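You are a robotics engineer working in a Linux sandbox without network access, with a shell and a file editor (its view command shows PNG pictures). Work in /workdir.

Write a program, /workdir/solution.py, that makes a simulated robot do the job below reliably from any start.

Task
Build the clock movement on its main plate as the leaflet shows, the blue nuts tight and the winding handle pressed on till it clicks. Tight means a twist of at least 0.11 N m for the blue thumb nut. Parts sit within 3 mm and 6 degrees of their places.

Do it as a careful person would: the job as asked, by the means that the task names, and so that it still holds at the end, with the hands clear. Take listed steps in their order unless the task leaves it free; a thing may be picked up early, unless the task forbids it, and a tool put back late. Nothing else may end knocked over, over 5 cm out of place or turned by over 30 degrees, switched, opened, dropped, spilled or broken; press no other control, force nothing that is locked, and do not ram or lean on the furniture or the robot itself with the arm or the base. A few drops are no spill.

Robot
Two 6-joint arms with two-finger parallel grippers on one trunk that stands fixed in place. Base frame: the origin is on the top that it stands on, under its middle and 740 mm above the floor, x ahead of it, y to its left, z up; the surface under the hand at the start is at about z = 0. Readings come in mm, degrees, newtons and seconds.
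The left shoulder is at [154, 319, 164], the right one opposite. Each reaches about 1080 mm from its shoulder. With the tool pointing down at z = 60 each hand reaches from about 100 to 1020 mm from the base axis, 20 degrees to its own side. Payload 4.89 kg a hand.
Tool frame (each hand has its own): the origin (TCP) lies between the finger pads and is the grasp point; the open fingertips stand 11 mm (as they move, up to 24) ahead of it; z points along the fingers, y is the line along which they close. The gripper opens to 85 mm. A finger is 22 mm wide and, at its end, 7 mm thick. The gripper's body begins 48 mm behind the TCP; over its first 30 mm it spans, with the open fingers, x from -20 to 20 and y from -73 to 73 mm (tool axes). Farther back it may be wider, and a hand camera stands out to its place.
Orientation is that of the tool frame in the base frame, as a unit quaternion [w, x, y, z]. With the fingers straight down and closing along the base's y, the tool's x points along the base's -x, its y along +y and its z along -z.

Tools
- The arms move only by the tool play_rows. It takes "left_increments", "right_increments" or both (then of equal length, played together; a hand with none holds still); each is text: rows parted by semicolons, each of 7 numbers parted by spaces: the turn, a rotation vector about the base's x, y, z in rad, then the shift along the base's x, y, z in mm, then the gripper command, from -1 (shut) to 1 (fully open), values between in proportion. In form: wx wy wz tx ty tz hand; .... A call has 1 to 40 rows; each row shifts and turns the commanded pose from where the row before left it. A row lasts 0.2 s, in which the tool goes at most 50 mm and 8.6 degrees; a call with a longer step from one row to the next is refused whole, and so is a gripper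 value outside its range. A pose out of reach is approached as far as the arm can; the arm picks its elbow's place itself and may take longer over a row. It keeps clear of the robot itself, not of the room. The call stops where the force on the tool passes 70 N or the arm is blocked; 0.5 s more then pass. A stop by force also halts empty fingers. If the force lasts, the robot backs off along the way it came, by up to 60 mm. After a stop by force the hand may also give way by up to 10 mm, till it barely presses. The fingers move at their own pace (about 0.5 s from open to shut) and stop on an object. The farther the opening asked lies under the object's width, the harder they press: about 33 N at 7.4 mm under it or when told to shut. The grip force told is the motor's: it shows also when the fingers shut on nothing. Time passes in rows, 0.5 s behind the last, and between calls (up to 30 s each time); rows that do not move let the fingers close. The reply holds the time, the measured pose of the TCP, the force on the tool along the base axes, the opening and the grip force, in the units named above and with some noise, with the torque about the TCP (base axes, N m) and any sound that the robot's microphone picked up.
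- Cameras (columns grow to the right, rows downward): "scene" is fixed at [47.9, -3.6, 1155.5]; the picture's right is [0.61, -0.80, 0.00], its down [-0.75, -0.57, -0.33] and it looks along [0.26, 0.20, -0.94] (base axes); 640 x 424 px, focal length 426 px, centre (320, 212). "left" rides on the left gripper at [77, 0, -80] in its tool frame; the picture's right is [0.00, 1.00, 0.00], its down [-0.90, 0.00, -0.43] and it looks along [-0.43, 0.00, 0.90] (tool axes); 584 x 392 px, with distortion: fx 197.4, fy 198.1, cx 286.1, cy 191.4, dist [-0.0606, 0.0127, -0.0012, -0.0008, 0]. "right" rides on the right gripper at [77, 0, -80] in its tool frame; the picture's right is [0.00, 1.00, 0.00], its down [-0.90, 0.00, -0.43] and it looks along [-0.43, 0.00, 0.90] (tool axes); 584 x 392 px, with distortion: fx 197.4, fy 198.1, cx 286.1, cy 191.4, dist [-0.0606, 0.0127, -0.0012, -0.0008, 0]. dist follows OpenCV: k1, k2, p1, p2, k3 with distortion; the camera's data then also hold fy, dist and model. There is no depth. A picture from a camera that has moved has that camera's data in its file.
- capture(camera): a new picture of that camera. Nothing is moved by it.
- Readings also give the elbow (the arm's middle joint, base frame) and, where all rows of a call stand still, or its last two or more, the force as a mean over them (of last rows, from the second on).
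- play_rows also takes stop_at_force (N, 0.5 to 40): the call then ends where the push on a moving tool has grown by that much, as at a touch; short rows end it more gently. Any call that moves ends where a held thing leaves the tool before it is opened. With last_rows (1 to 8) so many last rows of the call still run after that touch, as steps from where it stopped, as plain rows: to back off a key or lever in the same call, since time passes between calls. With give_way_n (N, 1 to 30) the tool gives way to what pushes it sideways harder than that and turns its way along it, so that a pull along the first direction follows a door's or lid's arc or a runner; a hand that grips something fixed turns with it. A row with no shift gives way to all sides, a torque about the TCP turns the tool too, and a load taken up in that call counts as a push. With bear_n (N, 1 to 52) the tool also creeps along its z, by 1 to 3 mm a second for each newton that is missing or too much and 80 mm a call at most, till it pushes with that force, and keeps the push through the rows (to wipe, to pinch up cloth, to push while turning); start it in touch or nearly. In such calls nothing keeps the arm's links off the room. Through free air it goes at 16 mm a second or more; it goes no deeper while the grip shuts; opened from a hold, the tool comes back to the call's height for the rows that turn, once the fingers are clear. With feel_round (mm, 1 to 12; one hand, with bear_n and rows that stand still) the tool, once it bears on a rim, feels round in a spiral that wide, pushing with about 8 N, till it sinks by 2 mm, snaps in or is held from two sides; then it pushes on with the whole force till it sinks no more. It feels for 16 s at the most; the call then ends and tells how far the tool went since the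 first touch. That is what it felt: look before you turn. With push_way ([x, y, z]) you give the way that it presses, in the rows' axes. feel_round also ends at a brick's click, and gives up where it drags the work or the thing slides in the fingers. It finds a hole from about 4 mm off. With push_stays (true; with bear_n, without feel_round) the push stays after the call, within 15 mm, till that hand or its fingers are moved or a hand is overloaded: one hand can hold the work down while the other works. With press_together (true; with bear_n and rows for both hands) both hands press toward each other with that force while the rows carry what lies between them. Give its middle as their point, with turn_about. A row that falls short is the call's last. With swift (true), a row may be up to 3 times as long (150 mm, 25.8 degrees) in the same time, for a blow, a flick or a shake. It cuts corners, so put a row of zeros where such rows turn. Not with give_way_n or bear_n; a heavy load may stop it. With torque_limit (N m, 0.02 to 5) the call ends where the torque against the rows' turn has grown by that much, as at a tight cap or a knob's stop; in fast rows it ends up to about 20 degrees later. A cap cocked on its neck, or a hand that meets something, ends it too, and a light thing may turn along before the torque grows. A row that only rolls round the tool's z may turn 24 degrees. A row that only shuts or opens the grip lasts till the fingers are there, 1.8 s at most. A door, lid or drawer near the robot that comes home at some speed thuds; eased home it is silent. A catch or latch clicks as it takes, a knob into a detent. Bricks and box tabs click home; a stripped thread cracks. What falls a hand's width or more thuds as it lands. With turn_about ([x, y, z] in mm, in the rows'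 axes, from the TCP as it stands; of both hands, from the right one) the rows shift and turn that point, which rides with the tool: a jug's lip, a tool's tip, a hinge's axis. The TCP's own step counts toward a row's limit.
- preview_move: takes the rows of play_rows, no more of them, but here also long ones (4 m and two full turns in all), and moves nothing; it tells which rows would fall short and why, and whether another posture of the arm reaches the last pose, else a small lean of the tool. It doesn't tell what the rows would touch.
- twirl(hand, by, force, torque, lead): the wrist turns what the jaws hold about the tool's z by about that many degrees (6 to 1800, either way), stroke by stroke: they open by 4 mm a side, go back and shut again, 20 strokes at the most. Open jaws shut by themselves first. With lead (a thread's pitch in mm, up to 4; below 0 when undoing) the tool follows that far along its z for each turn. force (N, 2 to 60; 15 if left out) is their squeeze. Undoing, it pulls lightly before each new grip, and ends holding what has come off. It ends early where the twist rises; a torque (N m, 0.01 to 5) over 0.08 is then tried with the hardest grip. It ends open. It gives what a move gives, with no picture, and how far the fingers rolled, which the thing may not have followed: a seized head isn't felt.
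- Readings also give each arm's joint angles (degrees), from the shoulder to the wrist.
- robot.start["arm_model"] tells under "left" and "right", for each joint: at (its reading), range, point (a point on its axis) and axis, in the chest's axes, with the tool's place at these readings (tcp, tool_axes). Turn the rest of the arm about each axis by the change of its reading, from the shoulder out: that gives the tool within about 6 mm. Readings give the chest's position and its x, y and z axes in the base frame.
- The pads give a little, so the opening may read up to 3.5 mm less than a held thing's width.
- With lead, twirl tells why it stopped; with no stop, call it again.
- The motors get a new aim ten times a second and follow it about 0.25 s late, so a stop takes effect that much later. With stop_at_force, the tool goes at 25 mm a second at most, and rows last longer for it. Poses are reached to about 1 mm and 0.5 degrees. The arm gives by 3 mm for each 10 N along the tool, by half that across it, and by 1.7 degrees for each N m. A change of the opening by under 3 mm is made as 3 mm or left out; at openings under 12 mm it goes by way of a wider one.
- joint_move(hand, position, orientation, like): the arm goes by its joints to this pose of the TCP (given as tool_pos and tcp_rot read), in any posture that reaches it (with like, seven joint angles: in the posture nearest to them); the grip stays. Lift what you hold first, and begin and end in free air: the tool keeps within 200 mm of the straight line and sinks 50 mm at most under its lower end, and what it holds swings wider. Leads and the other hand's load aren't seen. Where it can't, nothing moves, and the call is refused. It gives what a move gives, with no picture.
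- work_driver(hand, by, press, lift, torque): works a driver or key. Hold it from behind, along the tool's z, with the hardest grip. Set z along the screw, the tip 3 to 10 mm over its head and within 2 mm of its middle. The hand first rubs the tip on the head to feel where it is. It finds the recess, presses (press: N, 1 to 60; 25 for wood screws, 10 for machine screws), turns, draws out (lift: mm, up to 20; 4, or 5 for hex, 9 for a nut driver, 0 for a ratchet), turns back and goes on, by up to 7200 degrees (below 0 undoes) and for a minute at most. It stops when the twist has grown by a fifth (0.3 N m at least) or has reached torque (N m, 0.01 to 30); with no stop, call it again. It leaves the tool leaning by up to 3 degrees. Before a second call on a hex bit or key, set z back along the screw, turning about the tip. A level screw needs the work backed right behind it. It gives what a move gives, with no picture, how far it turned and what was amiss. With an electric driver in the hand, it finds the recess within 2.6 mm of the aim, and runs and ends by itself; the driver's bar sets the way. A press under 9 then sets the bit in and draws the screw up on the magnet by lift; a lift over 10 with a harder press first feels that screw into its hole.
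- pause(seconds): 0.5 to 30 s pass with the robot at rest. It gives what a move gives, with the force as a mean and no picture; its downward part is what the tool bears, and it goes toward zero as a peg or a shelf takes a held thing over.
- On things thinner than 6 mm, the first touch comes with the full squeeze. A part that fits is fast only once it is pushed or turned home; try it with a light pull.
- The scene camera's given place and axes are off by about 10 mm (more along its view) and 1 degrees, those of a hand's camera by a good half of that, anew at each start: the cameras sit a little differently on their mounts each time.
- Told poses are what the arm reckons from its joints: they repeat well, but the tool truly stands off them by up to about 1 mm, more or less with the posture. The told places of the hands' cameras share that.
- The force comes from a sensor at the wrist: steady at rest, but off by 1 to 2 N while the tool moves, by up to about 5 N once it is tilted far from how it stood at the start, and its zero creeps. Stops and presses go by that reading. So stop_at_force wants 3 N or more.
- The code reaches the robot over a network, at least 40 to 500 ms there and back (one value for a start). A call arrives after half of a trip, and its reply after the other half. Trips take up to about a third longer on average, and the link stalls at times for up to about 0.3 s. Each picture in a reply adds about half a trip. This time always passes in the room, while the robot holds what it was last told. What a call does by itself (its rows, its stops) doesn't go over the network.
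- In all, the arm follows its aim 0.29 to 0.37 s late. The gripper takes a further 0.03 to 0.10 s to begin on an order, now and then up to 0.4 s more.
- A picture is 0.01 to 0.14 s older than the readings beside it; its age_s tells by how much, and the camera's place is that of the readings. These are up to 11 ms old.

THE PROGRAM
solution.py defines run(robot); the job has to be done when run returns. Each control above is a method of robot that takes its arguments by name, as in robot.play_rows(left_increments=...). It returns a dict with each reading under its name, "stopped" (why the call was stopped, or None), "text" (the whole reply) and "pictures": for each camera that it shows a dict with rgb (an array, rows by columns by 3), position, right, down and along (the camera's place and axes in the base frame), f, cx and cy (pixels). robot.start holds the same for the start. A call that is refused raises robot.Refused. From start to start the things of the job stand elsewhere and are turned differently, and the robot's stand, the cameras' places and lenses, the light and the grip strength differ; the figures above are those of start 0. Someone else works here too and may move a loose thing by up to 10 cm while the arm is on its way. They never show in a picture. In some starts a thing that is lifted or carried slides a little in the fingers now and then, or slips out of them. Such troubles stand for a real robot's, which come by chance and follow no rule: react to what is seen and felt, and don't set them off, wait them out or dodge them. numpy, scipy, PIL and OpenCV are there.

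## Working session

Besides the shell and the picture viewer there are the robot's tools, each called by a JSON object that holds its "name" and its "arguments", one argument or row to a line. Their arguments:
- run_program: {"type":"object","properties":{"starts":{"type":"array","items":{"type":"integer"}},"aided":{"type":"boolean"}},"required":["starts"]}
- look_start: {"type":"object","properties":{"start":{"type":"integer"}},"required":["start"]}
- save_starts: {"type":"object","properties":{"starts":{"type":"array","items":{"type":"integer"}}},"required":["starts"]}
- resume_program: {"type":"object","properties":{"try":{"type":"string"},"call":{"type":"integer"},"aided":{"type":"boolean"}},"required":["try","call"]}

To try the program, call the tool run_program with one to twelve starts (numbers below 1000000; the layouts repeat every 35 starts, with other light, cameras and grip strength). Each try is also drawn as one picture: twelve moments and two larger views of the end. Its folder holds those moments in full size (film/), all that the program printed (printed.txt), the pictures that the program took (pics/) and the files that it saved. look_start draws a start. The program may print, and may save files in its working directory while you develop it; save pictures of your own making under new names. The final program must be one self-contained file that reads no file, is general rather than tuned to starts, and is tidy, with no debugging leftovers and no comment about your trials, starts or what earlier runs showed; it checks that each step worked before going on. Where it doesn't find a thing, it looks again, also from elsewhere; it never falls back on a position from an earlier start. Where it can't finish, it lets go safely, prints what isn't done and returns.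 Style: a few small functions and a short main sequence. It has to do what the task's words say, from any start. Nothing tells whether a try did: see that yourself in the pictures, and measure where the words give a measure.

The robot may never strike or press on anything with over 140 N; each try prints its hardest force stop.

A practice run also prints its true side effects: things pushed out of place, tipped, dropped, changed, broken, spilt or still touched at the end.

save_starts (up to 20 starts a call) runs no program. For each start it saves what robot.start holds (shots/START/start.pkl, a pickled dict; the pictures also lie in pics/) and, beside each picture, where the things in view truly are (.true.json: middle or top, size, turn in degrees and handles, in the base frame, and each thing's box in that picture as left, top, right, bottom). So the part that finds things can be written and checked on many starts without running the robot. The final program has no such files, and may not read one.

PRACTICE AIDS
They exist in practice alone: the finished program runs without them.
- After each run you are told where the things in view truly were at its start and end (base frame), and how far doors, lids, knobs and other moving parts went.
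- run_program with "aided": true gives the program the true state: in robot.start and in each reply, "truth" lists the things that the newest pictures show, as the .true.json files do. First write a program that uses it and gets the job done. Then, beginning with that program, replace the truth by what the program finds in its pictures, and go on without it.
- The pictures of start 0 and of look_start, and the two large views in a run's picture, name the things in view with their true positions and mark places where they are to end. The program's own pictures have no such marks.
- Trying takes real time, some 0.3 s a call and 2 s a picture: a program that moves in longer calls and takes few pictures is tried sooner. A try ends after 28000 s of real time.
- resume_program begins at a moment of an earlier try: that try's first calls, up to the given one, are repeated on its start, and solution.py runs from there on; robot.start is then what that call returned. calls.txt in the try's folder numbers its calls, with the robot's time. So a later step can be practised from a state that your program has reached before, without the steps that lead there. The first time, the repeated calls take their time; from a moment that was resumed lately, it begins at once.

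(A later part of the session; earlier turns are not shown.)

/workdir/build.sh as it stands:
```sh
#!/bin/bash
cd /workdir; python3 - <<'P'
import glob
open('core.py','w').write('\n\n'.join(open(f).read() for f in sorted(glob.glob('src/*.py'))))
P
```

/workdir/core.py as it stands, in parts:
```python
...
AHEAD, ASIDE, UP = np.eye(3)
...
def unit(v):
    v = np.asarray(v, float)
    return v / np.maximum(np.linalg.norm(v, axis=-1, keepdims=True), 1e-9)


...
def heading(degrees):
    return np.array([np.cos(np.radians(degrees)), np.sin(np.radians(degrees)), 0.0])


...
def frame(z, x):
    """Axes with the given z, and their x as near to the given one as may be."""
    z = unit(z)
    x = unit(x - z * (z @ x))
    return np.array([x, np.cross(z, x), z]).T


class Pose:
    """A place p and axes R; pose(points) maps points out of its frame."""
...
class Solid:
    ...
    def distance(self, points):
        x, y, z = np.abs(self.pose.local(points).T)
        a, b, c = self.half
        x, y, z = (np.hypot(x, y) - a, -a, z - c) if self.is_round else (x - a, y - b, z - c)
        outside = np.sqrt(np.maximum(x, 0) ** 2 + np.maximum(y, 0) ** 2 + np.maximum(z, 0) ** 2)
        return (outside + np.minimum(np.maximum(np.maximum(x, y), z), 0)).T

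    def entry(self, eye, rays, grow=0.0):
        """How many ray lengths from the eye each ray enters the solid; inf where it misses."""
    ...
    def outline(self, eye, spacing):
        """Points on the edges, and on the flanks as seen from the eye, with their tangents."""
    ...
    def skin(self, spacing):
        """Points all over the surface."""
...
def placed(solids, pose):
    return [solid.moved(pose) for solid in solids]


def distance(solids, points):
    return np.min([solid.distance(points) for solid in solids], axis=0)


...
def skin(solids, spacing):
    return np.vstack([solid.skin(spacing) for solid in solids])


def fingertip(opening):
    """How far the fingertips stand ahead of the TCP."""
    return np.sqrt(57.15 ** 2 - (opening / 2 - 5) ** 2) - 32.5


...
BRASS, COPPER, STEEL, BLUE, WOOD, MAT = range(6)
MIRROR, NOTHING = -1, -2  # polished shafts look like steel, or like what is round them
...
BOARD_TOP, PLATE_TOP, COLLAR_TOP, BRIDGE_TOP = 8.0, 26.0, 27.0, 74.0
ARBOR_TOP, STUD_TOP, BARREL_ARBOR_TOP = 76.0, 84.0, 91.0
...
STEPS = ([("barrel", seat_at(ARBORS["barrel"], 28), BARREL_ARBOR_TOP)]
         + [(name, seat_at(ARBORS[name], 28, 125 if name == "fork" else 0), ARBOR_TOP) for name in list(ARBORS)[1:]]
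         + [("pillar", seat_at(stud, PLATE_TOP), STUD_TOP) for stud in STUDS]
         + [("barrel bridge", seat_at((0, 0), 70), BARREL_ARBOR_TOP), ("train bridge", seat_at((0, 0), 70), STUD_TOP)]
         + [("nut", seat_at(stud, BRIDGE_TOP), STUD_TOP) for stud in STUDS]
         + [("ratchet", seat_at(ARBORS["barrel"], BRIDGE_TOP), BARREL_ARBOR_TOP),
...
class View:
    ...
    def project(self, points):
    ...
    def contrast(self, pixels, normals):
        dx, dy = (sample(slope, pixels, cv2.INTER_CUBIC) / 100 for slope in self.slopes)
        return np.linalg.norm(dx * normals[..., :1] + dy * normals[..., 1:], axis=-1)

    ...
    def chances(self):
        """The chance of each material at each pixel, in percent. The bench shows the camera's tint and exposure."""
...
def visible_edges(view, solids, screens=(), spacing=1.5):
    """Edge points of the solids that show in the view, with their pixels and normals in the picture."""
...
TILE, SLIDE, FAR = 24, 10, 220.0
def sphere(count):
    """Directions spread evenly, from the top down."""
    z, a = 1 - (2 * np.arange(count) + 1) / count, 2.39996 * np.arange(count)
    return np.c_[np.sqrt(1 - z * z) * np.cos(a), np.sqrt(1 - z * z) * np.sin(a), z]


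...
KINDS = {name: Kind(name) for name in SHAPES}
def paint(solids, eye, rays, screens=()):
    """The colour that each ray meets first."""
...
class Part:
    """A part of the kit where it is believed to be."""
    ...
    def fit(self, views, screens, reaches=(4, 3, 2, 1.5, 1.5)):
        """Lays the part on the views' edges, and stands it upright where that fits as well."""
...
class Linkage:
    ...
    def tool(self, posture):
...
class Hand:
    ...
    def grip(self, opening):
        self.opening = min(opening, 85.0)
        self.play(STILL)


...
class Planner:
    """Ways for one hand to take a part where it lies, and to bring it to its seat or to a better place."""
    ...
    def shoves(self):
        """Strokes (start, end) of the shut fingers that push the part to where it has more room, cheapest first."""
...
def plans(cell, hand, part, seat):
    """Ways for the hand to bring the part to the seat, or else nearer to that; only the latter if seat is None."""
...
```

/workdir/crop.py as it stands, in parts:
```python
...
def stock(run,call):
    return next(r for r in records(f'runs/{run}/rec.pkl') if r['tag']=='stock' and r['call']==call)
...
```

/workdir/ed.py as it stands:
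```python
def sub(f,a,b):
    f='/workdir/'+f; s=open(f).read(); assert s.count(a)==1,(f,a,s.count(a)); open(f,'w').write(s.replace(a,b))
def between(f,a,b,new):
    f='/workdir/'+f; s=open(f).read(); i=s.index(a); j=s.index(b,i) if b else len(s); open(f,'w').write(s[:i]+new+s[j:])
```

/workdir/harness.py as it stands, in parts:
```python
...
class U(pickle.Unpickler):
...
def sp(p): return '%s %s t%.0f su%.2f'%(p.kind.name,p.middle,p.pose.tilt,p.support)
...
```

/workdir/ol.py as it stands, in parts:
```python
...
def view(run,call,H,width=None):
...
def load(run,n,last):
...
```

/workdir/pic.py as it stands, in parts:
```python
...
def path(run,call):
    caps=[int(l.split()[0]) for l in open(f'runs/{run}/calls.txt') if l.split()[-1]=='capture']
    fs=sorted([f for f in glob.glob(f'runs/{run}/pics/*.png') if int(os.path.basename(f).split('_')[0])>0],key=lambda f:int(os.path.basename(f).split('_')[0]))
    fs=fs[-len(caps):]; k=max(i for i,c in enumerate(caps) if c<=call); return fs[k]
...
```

View /workdir/v/m.png

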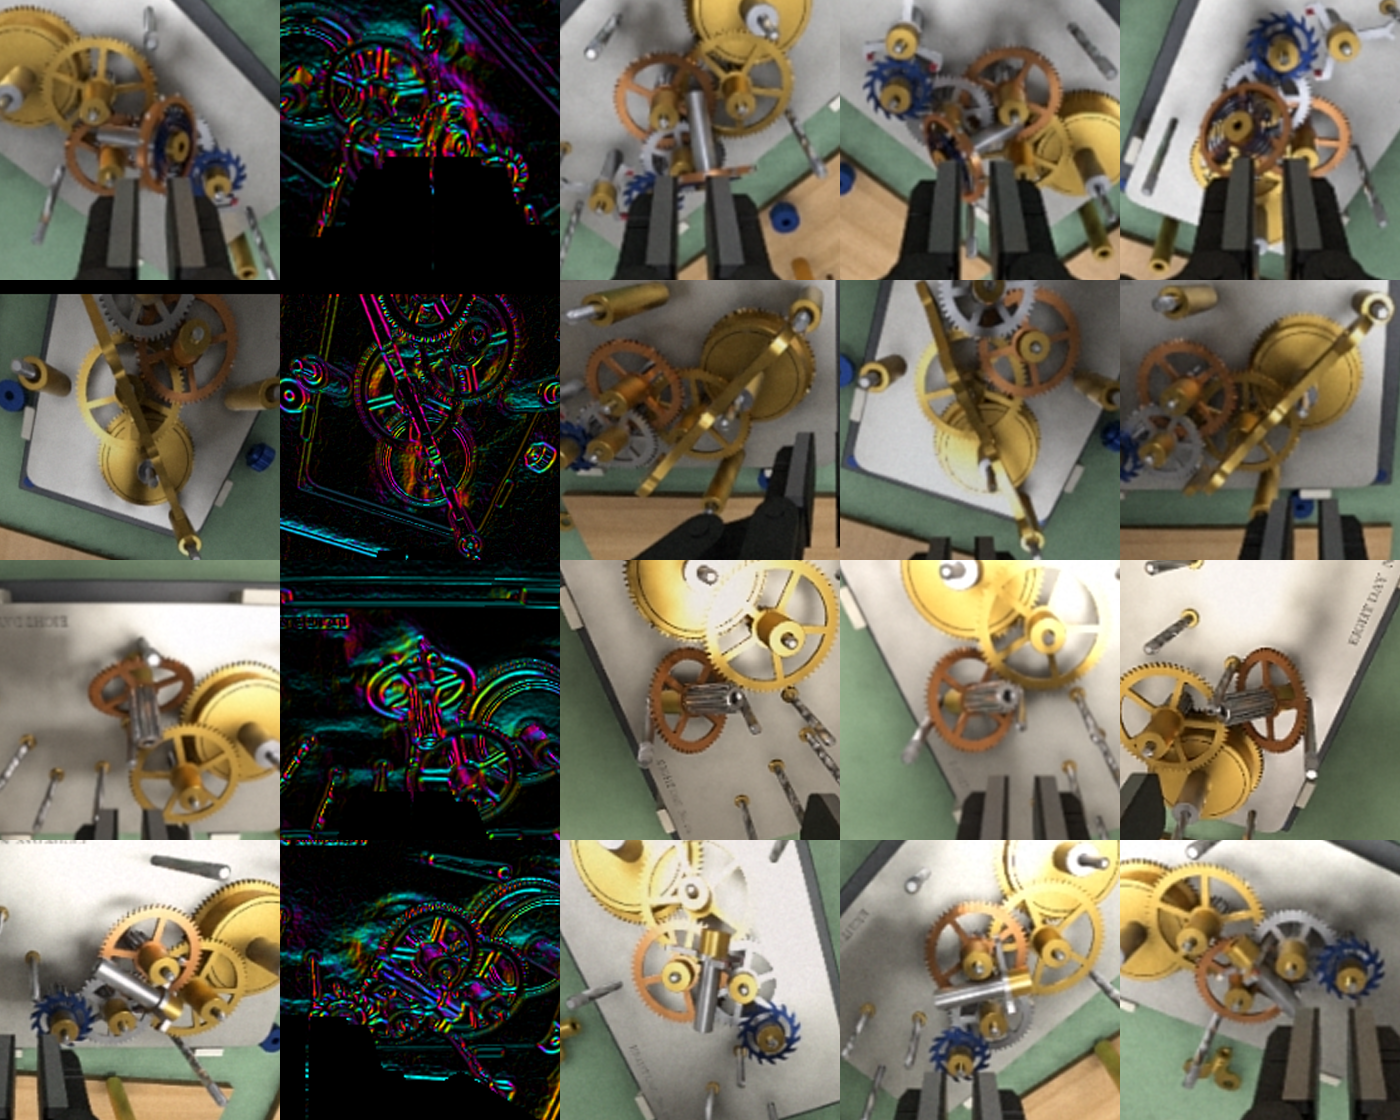

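```bash
cd /workdir; export OMP_NUM_THREADS=1 OPENBLAS_NUM_THREADS=1; cat > rum.py <<'E'
import sys; sys.path.insert(0,'/workdir')
from crop import *
WAYS=sphere(200); CW=float(os.environ.get('CW',.3)); SUB=float(os.environ.get('SUB',.5))
@functools.cache
def contours(kind,count=40):
    table=[]; cols=[]
    for way in WAYS:
        eye=kind.middle+FAR*way
        points,tangents=(np.vstack(c) for c in zip(*[s.outline(eye,1.0) for s in kind.shape]))
        shown=np.all([s.entry(eye,points-eye,-0.15)>1 for s in kind.shape],0)
        shown&=np.sum([s.distance(points+0.3*unit(points-eye))<0.1 for s in kind.shape],0)<2
        length=np.cumsum(shown*np.linalg.norm(np.cross(tangents,way),axis=1))
        pick=np.searchsorted(length,(np.arange(count)+.5)/count*length[-1])
        rays=np.stack(np.mgrid[-1:1:60j,-1:1:60j],-1).reshape(-1,2)@frame(way,AHEAD).T[:2]*kind.radius-FAR*way
        depth=np.array([s.entry(eye,rays,-.4) for s in kind.shape]); hit=np.nonzero(depth.min(0)<9)[0]
        hit=hit[np.linspace(0,len(hit)-1,count).astype(int)]
        cols.append([kind.shape[i].colour for i in depth.argmin(0)[hit]])
        table.append(np.stack([points[pick],points[pick]+0.3*tangents[pick],eye+rays[hit]*depth.min(0)[hit,None]])-kind.middle)
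    return np.array(table),np.array(cols)
def stray_edges(view,known):
    a=np.arange(8)*np.pi/8
    dx,dy=(np.float32(s)/100 for s in view.slopes)
    s=np.array([np.linalg.norm(dx*np.cos(b)+dy*np.sin(b),axis=-1) for b in a],np.float32)
    top=s.max(0)
    w=(s/(top+1e-3))**6*top**2/(top**2+1.5)*np.clip(top/(cv2.dilate(top,np.ones((3,3)))+1e-3),0,1)**2
    _,pixels,normals=visible_edges(view,known,spacing=.6)
    seen=np.zeros(s.shape,bool); x,y=np.int32(pixels.round()).T
    seen[np.int32(np.round(np.arctan2(normals[:,1],normals[:,0])/np.pi*8))%8,y,x]=True
    w[ndimage.maximum_filter(seen,3,mode='wrap')]*=0.3
    return w*(view.finger_mask==0)
def spread(w,r):
    k=np.arange(-2*r,2*r+1); near=ndimage.grey_dilation(w,structure=-(np.hypot(*np.meshgrid(k,k))[None]/(2*r))**1.5,mode='constant')
    return near-SUB*ndimage.uniform_filter(near,(8,25,25),mode='wrap')
def backdrop(v,known):
    rays=unit(v.rays(np.stack(np.meshgrid(*map(np.arange,v.size)),-1)))
    depth=np.full(rays.shape[:2],np.inf); col=np.full(depth.shape,NOTHING)
    for s in known+v.own_hand:
        d=s.entry(v.pose.p,rays); col[d<depth]=s.colour if s.colour is not None else NOTHING; depth=np.minimum(depth,d)
    ch=np.float32(v.chances[...,:4])/100; ch=np.dstack([ch,0.5*ch[...,STEEL]+.3])
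    ch=np.where(col[...,None]==np.arange(5),ch-.5-.35*ch,ch-.5)
    return depth,ch
def rummage(kind,views,centre,known,rng=np.random.default_rng(0),N=100000,span=50):
    edges=[stray_edges(v,known) for v in views]; table,cols=contours(kind); backs=[backdrop(v,known) for v in views]
    corner=centre-(120,120,centre[2]); grid=corner+2*np.stack(np.mgrid[:120,:120,:70],-1)
    room=distance(known,grid.reshape(-1,3)).reshape(grid.shape[:3]); skin=kind.skin[::len(kind.skin)//40]-kind.middle
    def scores(p,R):
        cells=np.clip(np.int32((skin@R.transpose(0,2,1)+p[:,None]-corner)/2+.5),0,np.array(room.shape)-1)
        depth=room[tuple(cells.T)]
        total=np.minimum(depth+slack,0).mean(0)*.1-0.01*np.maximum(depth.min(0)-slack,0)
        for v,m,(far,ch) in zip(views,maps,backs):
            k=(((v.pose.p-p)[:,None]@R)[:,0]@WAYS.T).argmax(1)
            P=table[k]@R.transpose(0,2,1)[:,None]+p[:,None,None]; px=v.project(P); d=px[:,1]-px[:,0]
            x,y=np.moveaxis(np.int32(np.clip(px[:,::2]+.5,0,v.size-1)),-1,0)
            shown=np.linalg.norm(P[:,::2]-v.pose.p,axis=-1)<far[y,x]+slack
            e=m[np.int32(np.arctan2(-d[...,0],d[...,1])/np.pi*8+8.5)%8,y[:,0],x[:,0]]*shown[:,0]+CW*ch[y[:,1],x[:,1],cols[k]]*shown[:,1]
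            total=total+e.mean(1)/len(views)
        return total
    def many(p,R): return np.concatenate([scores(p[i:i+1000],R[i:i+1000]) for i in range(0,len(p),1000)])
    p=rng.uniform((*(centre[:2]-span),30),(*(centre[:2]+span),85),(N,3)); R=Rotation.random(N,rng).as_matrix()
    for keep,r,size,tries in ((N//8,3,4,12),(N//30,3,3,40),(N//120,2,2,80),(N//600,1,1,120)):
        maps=[spread(w,r) for w in edges]; slack=r
        s=many(p,R); i=np.argsort(-s)[:keep]; p,R,s=p[i],R[i],s[i]
        for _ in range(tries):
            step=rng.normal(size=(keep,6))*size*rng.uniform(.2,1,(keep,1))
            q,Q=p+step[:,:3],Rotation.from_rotvec(step[:,3:]*1.5/kind.radius).as_matrix()@R
            if not kind.is_round and not kind.is_flat: Q=Q@Rotation.from_rotvec(np.outer(rng.normal(size=keep)**3*.1*size,UP)).as_matrix()
            t=many(q,Q); b=t>s; p[b],R[b],s[b]=q[b],Q[b],t[b]
    return [(s[i],Pose(p[i]-R[i]@kind.middle,R[i])) for i in np.argsort(-s)]
def one(f):
    name,tp,tt,V,known=pickle.load(open(f,'rb')); kind=KINDS[name]; t=time.time(); V=[v for v in V if np.linalg.norm(v.pose.p-tp)<260]
    out=rummage(kind,V,np.array(tp)+(15.,-10,0),known); L=['%s %d views %.0fs'%(name,len(V),time.time()-t)]; ch=[]
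    for s,pose in out:
        if len(ch)<4 and all(np.abs(pose(kind.skin)-o(kind.skin)).max()>8 and (not kind.is_round or np.linalg.norm(pose([[0,0,0],[0,0,40]])-o([[0,0,0],[0,0,40]]))>6) for o in ch):
            ch.append(pose); P=Part(kind,pose).fit(V,known); L.append('  %.3f %s t%.0f/%d su%.2f'%(s,P.middle-tp,P.pose.tilt,tt,P.support))
    return '\n'.join(L)
if __name__=='__main__':
    from multiprocessing import Pool; import glob
    for o in Pool(2).imap(one,sorted(glob.glob('v/fall_*.pkl'))): print(o,flush=True)
E
python3 rum.py
```

```text
third 8 views 52s
  0.415 [-0.5  0.8  0.3] t136/135 su0.55
fork 5 views 31s
  0.228 [-1.  -0.3  0.8] t87/87 su0.57
  0.211 [ 3.4 -3.1  6.9] t87/87 su0.56
  0.210 [-0.9 -0.4  4.2] t88/87 su0.52
  0.209 [ 6.4 -4.5 -0.7] t88/87 su0.55
balance 4 views 35s
  0.186 [-0.1  0.6  0.2] t55/55 su0.57
  0.155 [-0.1  0.5  0.2] t55/55 su0.58
  0.147 [  7.1  -4.9 -12.5] t96/55 su0.38
  0.146 [  6.6   4.5 -17.6] t99/55 su0.37
barrel bridge 8 views 72s
  0.352 [ 0.3 -0.   0. ] t91/91 su0.61
  0.289 [ 0.3 -0.1  0. ] t91/91 su0.61
  0.285 [-0.3  0.6 -0.6] t91/91 su0.53
  0.244 [-0.2  0.2 -5.3] t92/91 su0.43
```

```bash
cd /workdir; export OMP_NUM_THREADS=1 OPENBLAS_NUM_THREADS=1; cat > t22.py <<'E'
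from rum import *
import glob
def f1(f):
    name,tp,tt,V,known=pickle.load(open(f,'rb')); kind=KINDS[name]; V=[v for v in V if np.linalg.norm(v.pose.p-tp)<260]
    out=rummage(kind,V,tp,known,N=20000,span=8); P=Part(kind,out[0][1]).fit(V,known)
    return f[7:-4],name,P.pose,P.middle-tp
if __name__=='__main__':
    from multiprocessing import Pool
    R=Pool(2).map(f1,sorted(glob.glob('v/fall_*.pkl')))
    r=stock('044_start4',519); R.append(('044_start4','pillar',r['found'][0][1],0)); print([(r[0],r[3]) for r in R])
    pickle.dump(R,open('v/fallen.pkl','wb'))
E
python3 t22.py; cat > t23.py <<'E'
from crop import *
import glob
from fake import Fake
def load(run):
    k=max(int(f.split('ck')[1][:-4]) for f in glob.glob(f'runs/{run}/ck*.pkl')); return U(open(f'runs/{run}/ck{k}.pkl','rb')).load(),k
if __name__=='__main__':
  for run,name,pose,_ in pickle.load(open('v/fallen.pkl','rb')):
    cell,k=load(run); kind=KINDS[name]; t=time.time()
    old=min((p for p in cell.parts if p.kind is kind),key=lambda p:np.linalg.norm(p.middle-pose.p)); cell.parts.remove(old); part=Part(kind,pose); cell.parts.append(part)
    print(run,sp(part))
    for hand in cell.hands:
        for pl in itertools.islice(plans(cell,hand,part,cell.plate@STEPS[k][1]),0,5,2):
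            a,b=part.pose@pl.grip.tool,pl.goal@pl.grip.tool
            print('  ',hand.side,'t%.0f c%.1f w%.1f/%.1f s%.0f/%.0f'%(pl.goal.tilt,pl.cost,pl.grip.width,pl.grip.opening,180-a.tilt,180-b.tilt),'tip',pl.grip.tool((0,0,fingertip(pl.grip.width))))
        print('   shoves',[(round(c,1),(e.p-s.p).round()) for c,(s,e) in itertools.islice(Planner(cell,hand,part).shoves(),2)],'%.0fs'%(time.time()-t))
E
python3 t23.py
```

```text
[('044_start12', array([-0.5,  0.7,  0.4])), ('044_start14', array([-1. , -0.3,  0.6])), ('044_start2', array([-0.1,  0.6,  0.2])), ('044_start7', array([ 0.3, -0. ,  0. ])), ('044_start4', 0)]
044_start12 third [268.5 -19.3  45.4] t136 su0.00
   left t76 c19.8 w11.6/21.6 s26/34 tip [ 2.8 -1.   7. ]
   left t76 c20.1 w11.6/21.6 s16/44 tip [ 2.8 -1.   7.5]
   left t76 c19.9 w11.6/21.6 s36/24 tip [ 2.8 -1.   9. ]
   shoves [] 20s
   right t76 c18.9 w11.6/21.6 s26/34 tip [ 2.8 -1.   7. ]
   right t76 c19.2 w11.6/21.6 s16/44 tip [ 2.8 -1.   7.5]
   right t76 c18.8 w11.6/21.6 s36/24 tip [ 2.8 -1.   9. ]
   shoves [] 39s
044_start14 fork [292.   68.7  61.6] t87 su0.00
   left t76 c18.6 w8.8/18.8 s3/14 tip [-0.5  1.4  4.5]
   left t76 c18.4 w8.8/18.8 s3/14 tip [-0.5  1.4  4.5]
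   left t76 c19.7 w8.8/18.8 s7/4 tip [-0.5  1.4 -3. ]
   shoves [] 13s
   right t76 c18.3 w8.8/18.8 s3/14 tip [-0.5  1.4  4.5]
   right t76 c18.6 w8.8/18.8 s7/4 tip [-0.5  1.4 -3. ]
   right t76 c19.5 w8.8/14.3 s3/14 tip [-0.5  1.4  4.5]
   shoves [] 25s
044_start2 balance [305.9  76.6  65.2] t55 su0.00
   left t0 c5.5 w40.0/50.0 s25/30 tip [ 1.5  2.6 29.7]
   left t0 c5.3 w40.0/50.0 s35/20 tip [ 2.3  3.9 30.7]
   left t0 c5.9 w40.0/50.0 s15/40 tip [ 1.5  2.6 29.7]
   shoves [(np.float64(19.3), array([-30.,  -5.,   0.])), (np.float64(19.6), array([-30.,  -5.,   0.]))] 13s
   right t0 c5.7 w40.0/50.0 s25/30 tip [ 1.5  2.6 29.7]
   right t0 c5.9 w40.0/50.0 s15/40 tip [ 1.5  2.6 29.7]
   right t0 c5.8 w40.0/50.0 s35/20 tip [ 2.3  3.9 30.7]
   shoves [(np.float64(19.3), array([-30.,  -5.,   0.])), (np.float64(19.6), array([-30.,  -5.,   0.]))] 27s
044_start7 barrel bridge [296.3 109.   67. ] t91 su0.00
   left t91 c31.8 w6.0/13.0 s20/20 tip [-26.   23.9   0.7]
   left t91 c33.3 w6.0/13.0 s0/0 tip [-22.2  21.8   4.4]
   left t91 c34.8 w6.1/13.1 s0/0 tip [-21.5  18.1   0.1]
   shoves [(np.float64(12.9), array([ 28., -10.,   0.])), (np.float64(13.9), array([ 28., -10.,   0.]))] 12s
   right t91 c30.4 w6.0/13.0 s20/20 tip [-26.   23.9   0.7]
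   right t91 c31.5 w6.0/13.0 s0/0 tip [-22.2  21.8   4.4]
   right t91 c32.4 w6.2/13.2 s0/0 tip [-20.8  17.2   4.3]
   shoves [(np.float64(13.0), array([ 28., -10.,   0.])), (np.float64(13.2), array([ 28., -10.,   0.]))] 25s
044_start4 pillar [ 247.  -290.3   32.5] t90 su0.00
   shoves [] 17s
   shoves [] 29s
```

```bash
cd /workdir; export OMP_NUM_THREADS=1 OPENBLAS_NUM_THREADS=1; cat > src/38_fallen.py <<'E'
# ---------------------------------------------------------------- finding a part that fell into the movement

SIDES = sphere(200)


@functools.cache
def sketches(kind, count=40):
    """Seen from each side: points on the kind's outline, others just beyond them, points on its faces; and colours."""
    points, colours = [], []
    for side in SIDES:
        eye = kind.middle + FAR * side
        edges, tangents = (np.vstack(column) for column in zip(*(solid.outline(eye, 1) for solid in kind.shape)))
        shown = np.all([solid.entry(eye, edges - eye, -0.15) > 1 for solid in kind.shape], 0)
        shown &= np.sum([solid.distance(edges + 0.3 * unit(edges - eye)) < 0.1 for solid in kind.shape], 0) < 2
        length = np.cumsum(shown * np.linalg.norm(np.cross(tangents, side), axis=1))
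        picks = np.searchsorted(length, (np.arange(count) + 0.5) / count * length[-1])
        rays = np.mgrid[-1:1:60j, -1:1:60j].reshape(2, -1).T @ frame(side, AHEAD).T[:2] * kind.radius - FAR * side
        depths = np.array([solid.entry(eye, rays, -0.4) for solid in kind.shape])
        hits = np.flatnonzero(np.isfinite(depths.min(0)))
        hits = hits[np.linspace(0, len(hits) - 1, count).astype(int)]
        points.append([edges[picks], edges[picks] + 0.3 * tangents[picks], eye + (rays.T * depths.min(0)).T[hits]])
        colours.append([kind.shape[i].colour for i in depths.argmin(0)[hits]])
    return np.array(points) - kind.middle, np.array(colours)


def eighth(x, y):
    """Which of eight lines through the origin lies nearest to (x, y)."""
    return np.int32(np.arctan2(y, x) / np.pi * 8 + 8.5) % 8


class Remainder:
    """The edges, by their direction, and the colours in a view that the known solids do not account for."""

    def __init__(self, view, known):
        self.view, pixels = view, np.dstack(np.meshgrid(*map(np.arange, view.size)))
        slopes = np.array([view.contrast(pixels, heading(22.5 * k)[:2]) for k in range(8)], np.float32)
        top = slopes.max(0) + 1e-3
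        edges = (slopes / top) ** 6 * (top / ndimage.maximum_filter(top, 3)) ** 2 * top ** 2 / (top ** 2 + 1.5)
        _, places, normals = visible_edges(view, known, spacing=0.6)
        expected = np.zeros(edges.shape, bool)
        expected[(eighth(*normals.T), *np.int32(places + 0.5).T[::-1])] = True
        edges *= np.where(ndimage.maximum_filter(expected, 3, mode="wrap"), 0.3, 1) * (view.finger_mask == 0)
        self.edges = {reach: self.widened(edges, reach) for reach in (1, 2, 3)}
        rays, chances = unit(view.rays(pixels)), view.chances[..., :WOOD] / np.float32(100)
        self.depth = functools.reduce(np.minimum, (solid.entry(view.pose.p, rays) for solid in known + view.own_hand))
        chances[paint(known, view.pose.p, rays)[..., None] == np.arange(WOOD)] *= 0.65
        self.colours = np.dstack([chances, 0.3 + chances[..., STEEL] / 2]) - 0.5

    @staticmethod
    def widened(edges, reach):
        steps = np.linspace(-1, 1, 4 * reach + 1)
        near = ndimage.grey_dilation(edges, structure=-np.hypot(*np.meshgrid(steps, steps))[None] ** 1.5)
        return near - ndimage.uniform_filter(near, (8, 25, 25), mode="wrap") / 2

    def agreement(self, kind, middles, ways, reach):
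        """How well the kind agrees with them in each of these poses, give or take the reach."""
        eye = self.view.pose.p
        sides = (((eye - middles)[:, None] @ ways)[:, 0] @ SIDES.T).argmax(1)
        points, colours = (table[sides] for table in sketches(kind))
        points = points @ ways.transpose(0, 2, 1)[:, None] + middles[:, None, None]
        pixels = self.view.project(points)
        (x, y), (du, dv) = np.int32(np.clip(pixels + 0.5, 0, self.view.size - 1)).T, (pixels[:, 1] - pixels[:, 0]).T
        shown = np.linalg.norm(points - eye, axis=-1).T < self.depth[y, x] + reach
        return (self.edges[reach][eighth(dv, -du), y[:, 0], x[:, 0]] * shown[:, 0]
                + 0.3 * self.colours[y[:, 2], x[:, 2], colours.T] * shown[:, 2]).mean(0)


def rummage(kind, views, place, known):
    """The part as it most likely lies among the known solids near the place, by a random search that narrows."""
    def merits(middles, ways):
        if len(middles) > 1000:
            return np.r_[merits(middles[::2], ways[::2]), merits(middles[1::2], ways[1::2])][np.argsort(np.argsort(np.arange(len(middles)) % 2, kind="stable"))]
        cells = np.clip((points @ ways.transpose(0, 2, 1) + middles[:, None] - corner) / 2 + 0.5, 0, 119)
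        gaps = room[tuple(np.int32(cells).T)]
        misfit = 0.1 * np.maximum(-gaps - reach, 0).mean(0) + 0.01 * np.maximum(gaps.min(0) - reach, 0)
        return np.mean([remainder.agreement(kind, middles, ways, reach) for remainder in remainders], 0) - misfit

    remainders, corner = [Remainder(view, known) for view in views], place * (1, 1, 0) - (120, 120, 0)
    room = np.array([distance(known, corner + 2 * layer) for layer in np.moveaxis(np.mgrid[:120, :120, :120], 0, -1)])
    points, rng = kind.skin[::len(kind.skin) // 40] - kind.middle, np.random.default_rng()
    middles = corner + rng.uniform((65, 65, PLATE_TOP), (175, 175, STUD_TOP), (120000, 3))
    ways = Rotation.random(len(middles), rng).as_matrix()
    for count, reach, size, tries in ((15000, 3, 4, 12), (4000, 3, 3, 40), (1000, 2, 2, 80), (200, 1, 1, 120)):
        scores = merits(middles, ways)
        best = np.argsort(-scores)[:count]
        middles, ways, scores = middles[best], ways[best], scores[best]
        for _ in range(tries):
            steps = rng.normal(size=(3, count, 3)) * size * rng.uniform(0.2, 1, (count, 1))
            turns = Rotation.from_rotvec(steps[1] * 1.5 / kind.radius).as_matrix()
            spins = Rotation.from_rotvec((steps[2] / size) ** 3 * UP * 0.3 * size * (not kind.is_flat)).as_matrix()
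            trial = middles + steps[0], turns @ ways @ spins
            new = merits(*trial)
            better = new > scores
            middles[better], ways[better], scores[better] = trial[0][better], trial[1][better], new[better]
    best = scores.argmax()
    print('%.3f' % scores[best], end=' ')
    return Part(kind, Pose(middles[best] - ways[best] @ kind.middle, ways[best])).fit(views, known)
E
cat > e1.py <<'E'
from ed import *
between('src/38_fallen.py','        if len(middles) > 1000:','        cells =','''        if len(middles) > 1000:
            return np.concatenate(list(map(merits, *(np.array_split(a, len(a) // 500) for a in (middles, ways)))))
''')
E
python3 e1.py; ./build.sh; cat > t24.py <<'E'
from crop import *
import glob,resource
F={r[0]:r for r in pickle.load(open('v/fallen.pkl','rb'))}
def one(a):
    run,name=a; nm,tp,tt,V,known=pickle.load(open(f'v/fall_{run}.pkl','rb')); V=[v for v in V if np.linalg.norm(v.pose.p-tp)<260][:6]; t=time.time()
    if name!=nm: known=known+placed(KINDS[nm].shape,F[run][2])
    P=rummage(KINDS[name],V,tp+(15,-10,0),known)
    print(run,name,'TRUE' if name==nm else 'null',len(V),P.middle-tp,'t%.0f su%.2f %.0fs'%(P.pose.tilt,P.support,time.time()-t),resource.getrusage(0).ru_maxrss//1000,flush=True)
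if __name__=='__main__':
    from multiprocessing import Pool
    J=[(r,F[r][1]) for r in F if r!='044_start4']+[('044_start7',n) for n in('train bridge','nut','ratchet','handle','pillar')]+[('044_start14',n) for n in('balance','pillar')]+[('044_start12','fourth'),('044_start2','fork')]
    Pool(2).map(one,J,1)
E
timeout 570 python3 t24.py
```

```text
0.205 044_start14 fork TRUE 5 [-0.9 -0.3  0.7] t87 su0.57 39s 331
0.402 044_start12 third TRUE 6 [-0.5  0.7  0.5] t136 su0.53 45s 369
0.177 044_start2 balance TRUE 4 [-0.1  0.5  0.2] t55 su0.57 34s 492
0.374 044_start7 barrel bridge TRUE 6 [ 0.3 -0.   0.2] t91 su0.57 50s 599
0.113 044_start7 train bridge null 6 [ 74.9   9.6 -26.4] t55 su0.44 52s 561
0.481 044_start7 nut null 6 [ 79.4  13.  -60.9] t0 su0.78 48s 824
0.132 044_start7 ratchet null 6 [ 26.9 -55.   -4.9] t97 su0.29 49s 792
0.144 044_start7 handle null 6 [ 13.   -7.6 -23.1] t140 su0.43 48s 1050
0.121 044_start7 pillar null 6 [  5.9  16.9 -14.7] t87 su0.29 48s 1015
0.153 044_start14 balance null 5 [ 10.8 -17.6  -1.9] t87 su0.38 39s 1170
0.106 044_start14 pillar null 5 [-12.9  40.4  -3.8] t63 su0.33 38s 1209
0.119 044_start12 fourth null 6 [  9.7 -14.6   6.2] t109 su0.26 49s 1170
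0.108 044_start2 fork null 4 [ 21.7 -52.7  16.1] t55 su0.42 30s 1209
```

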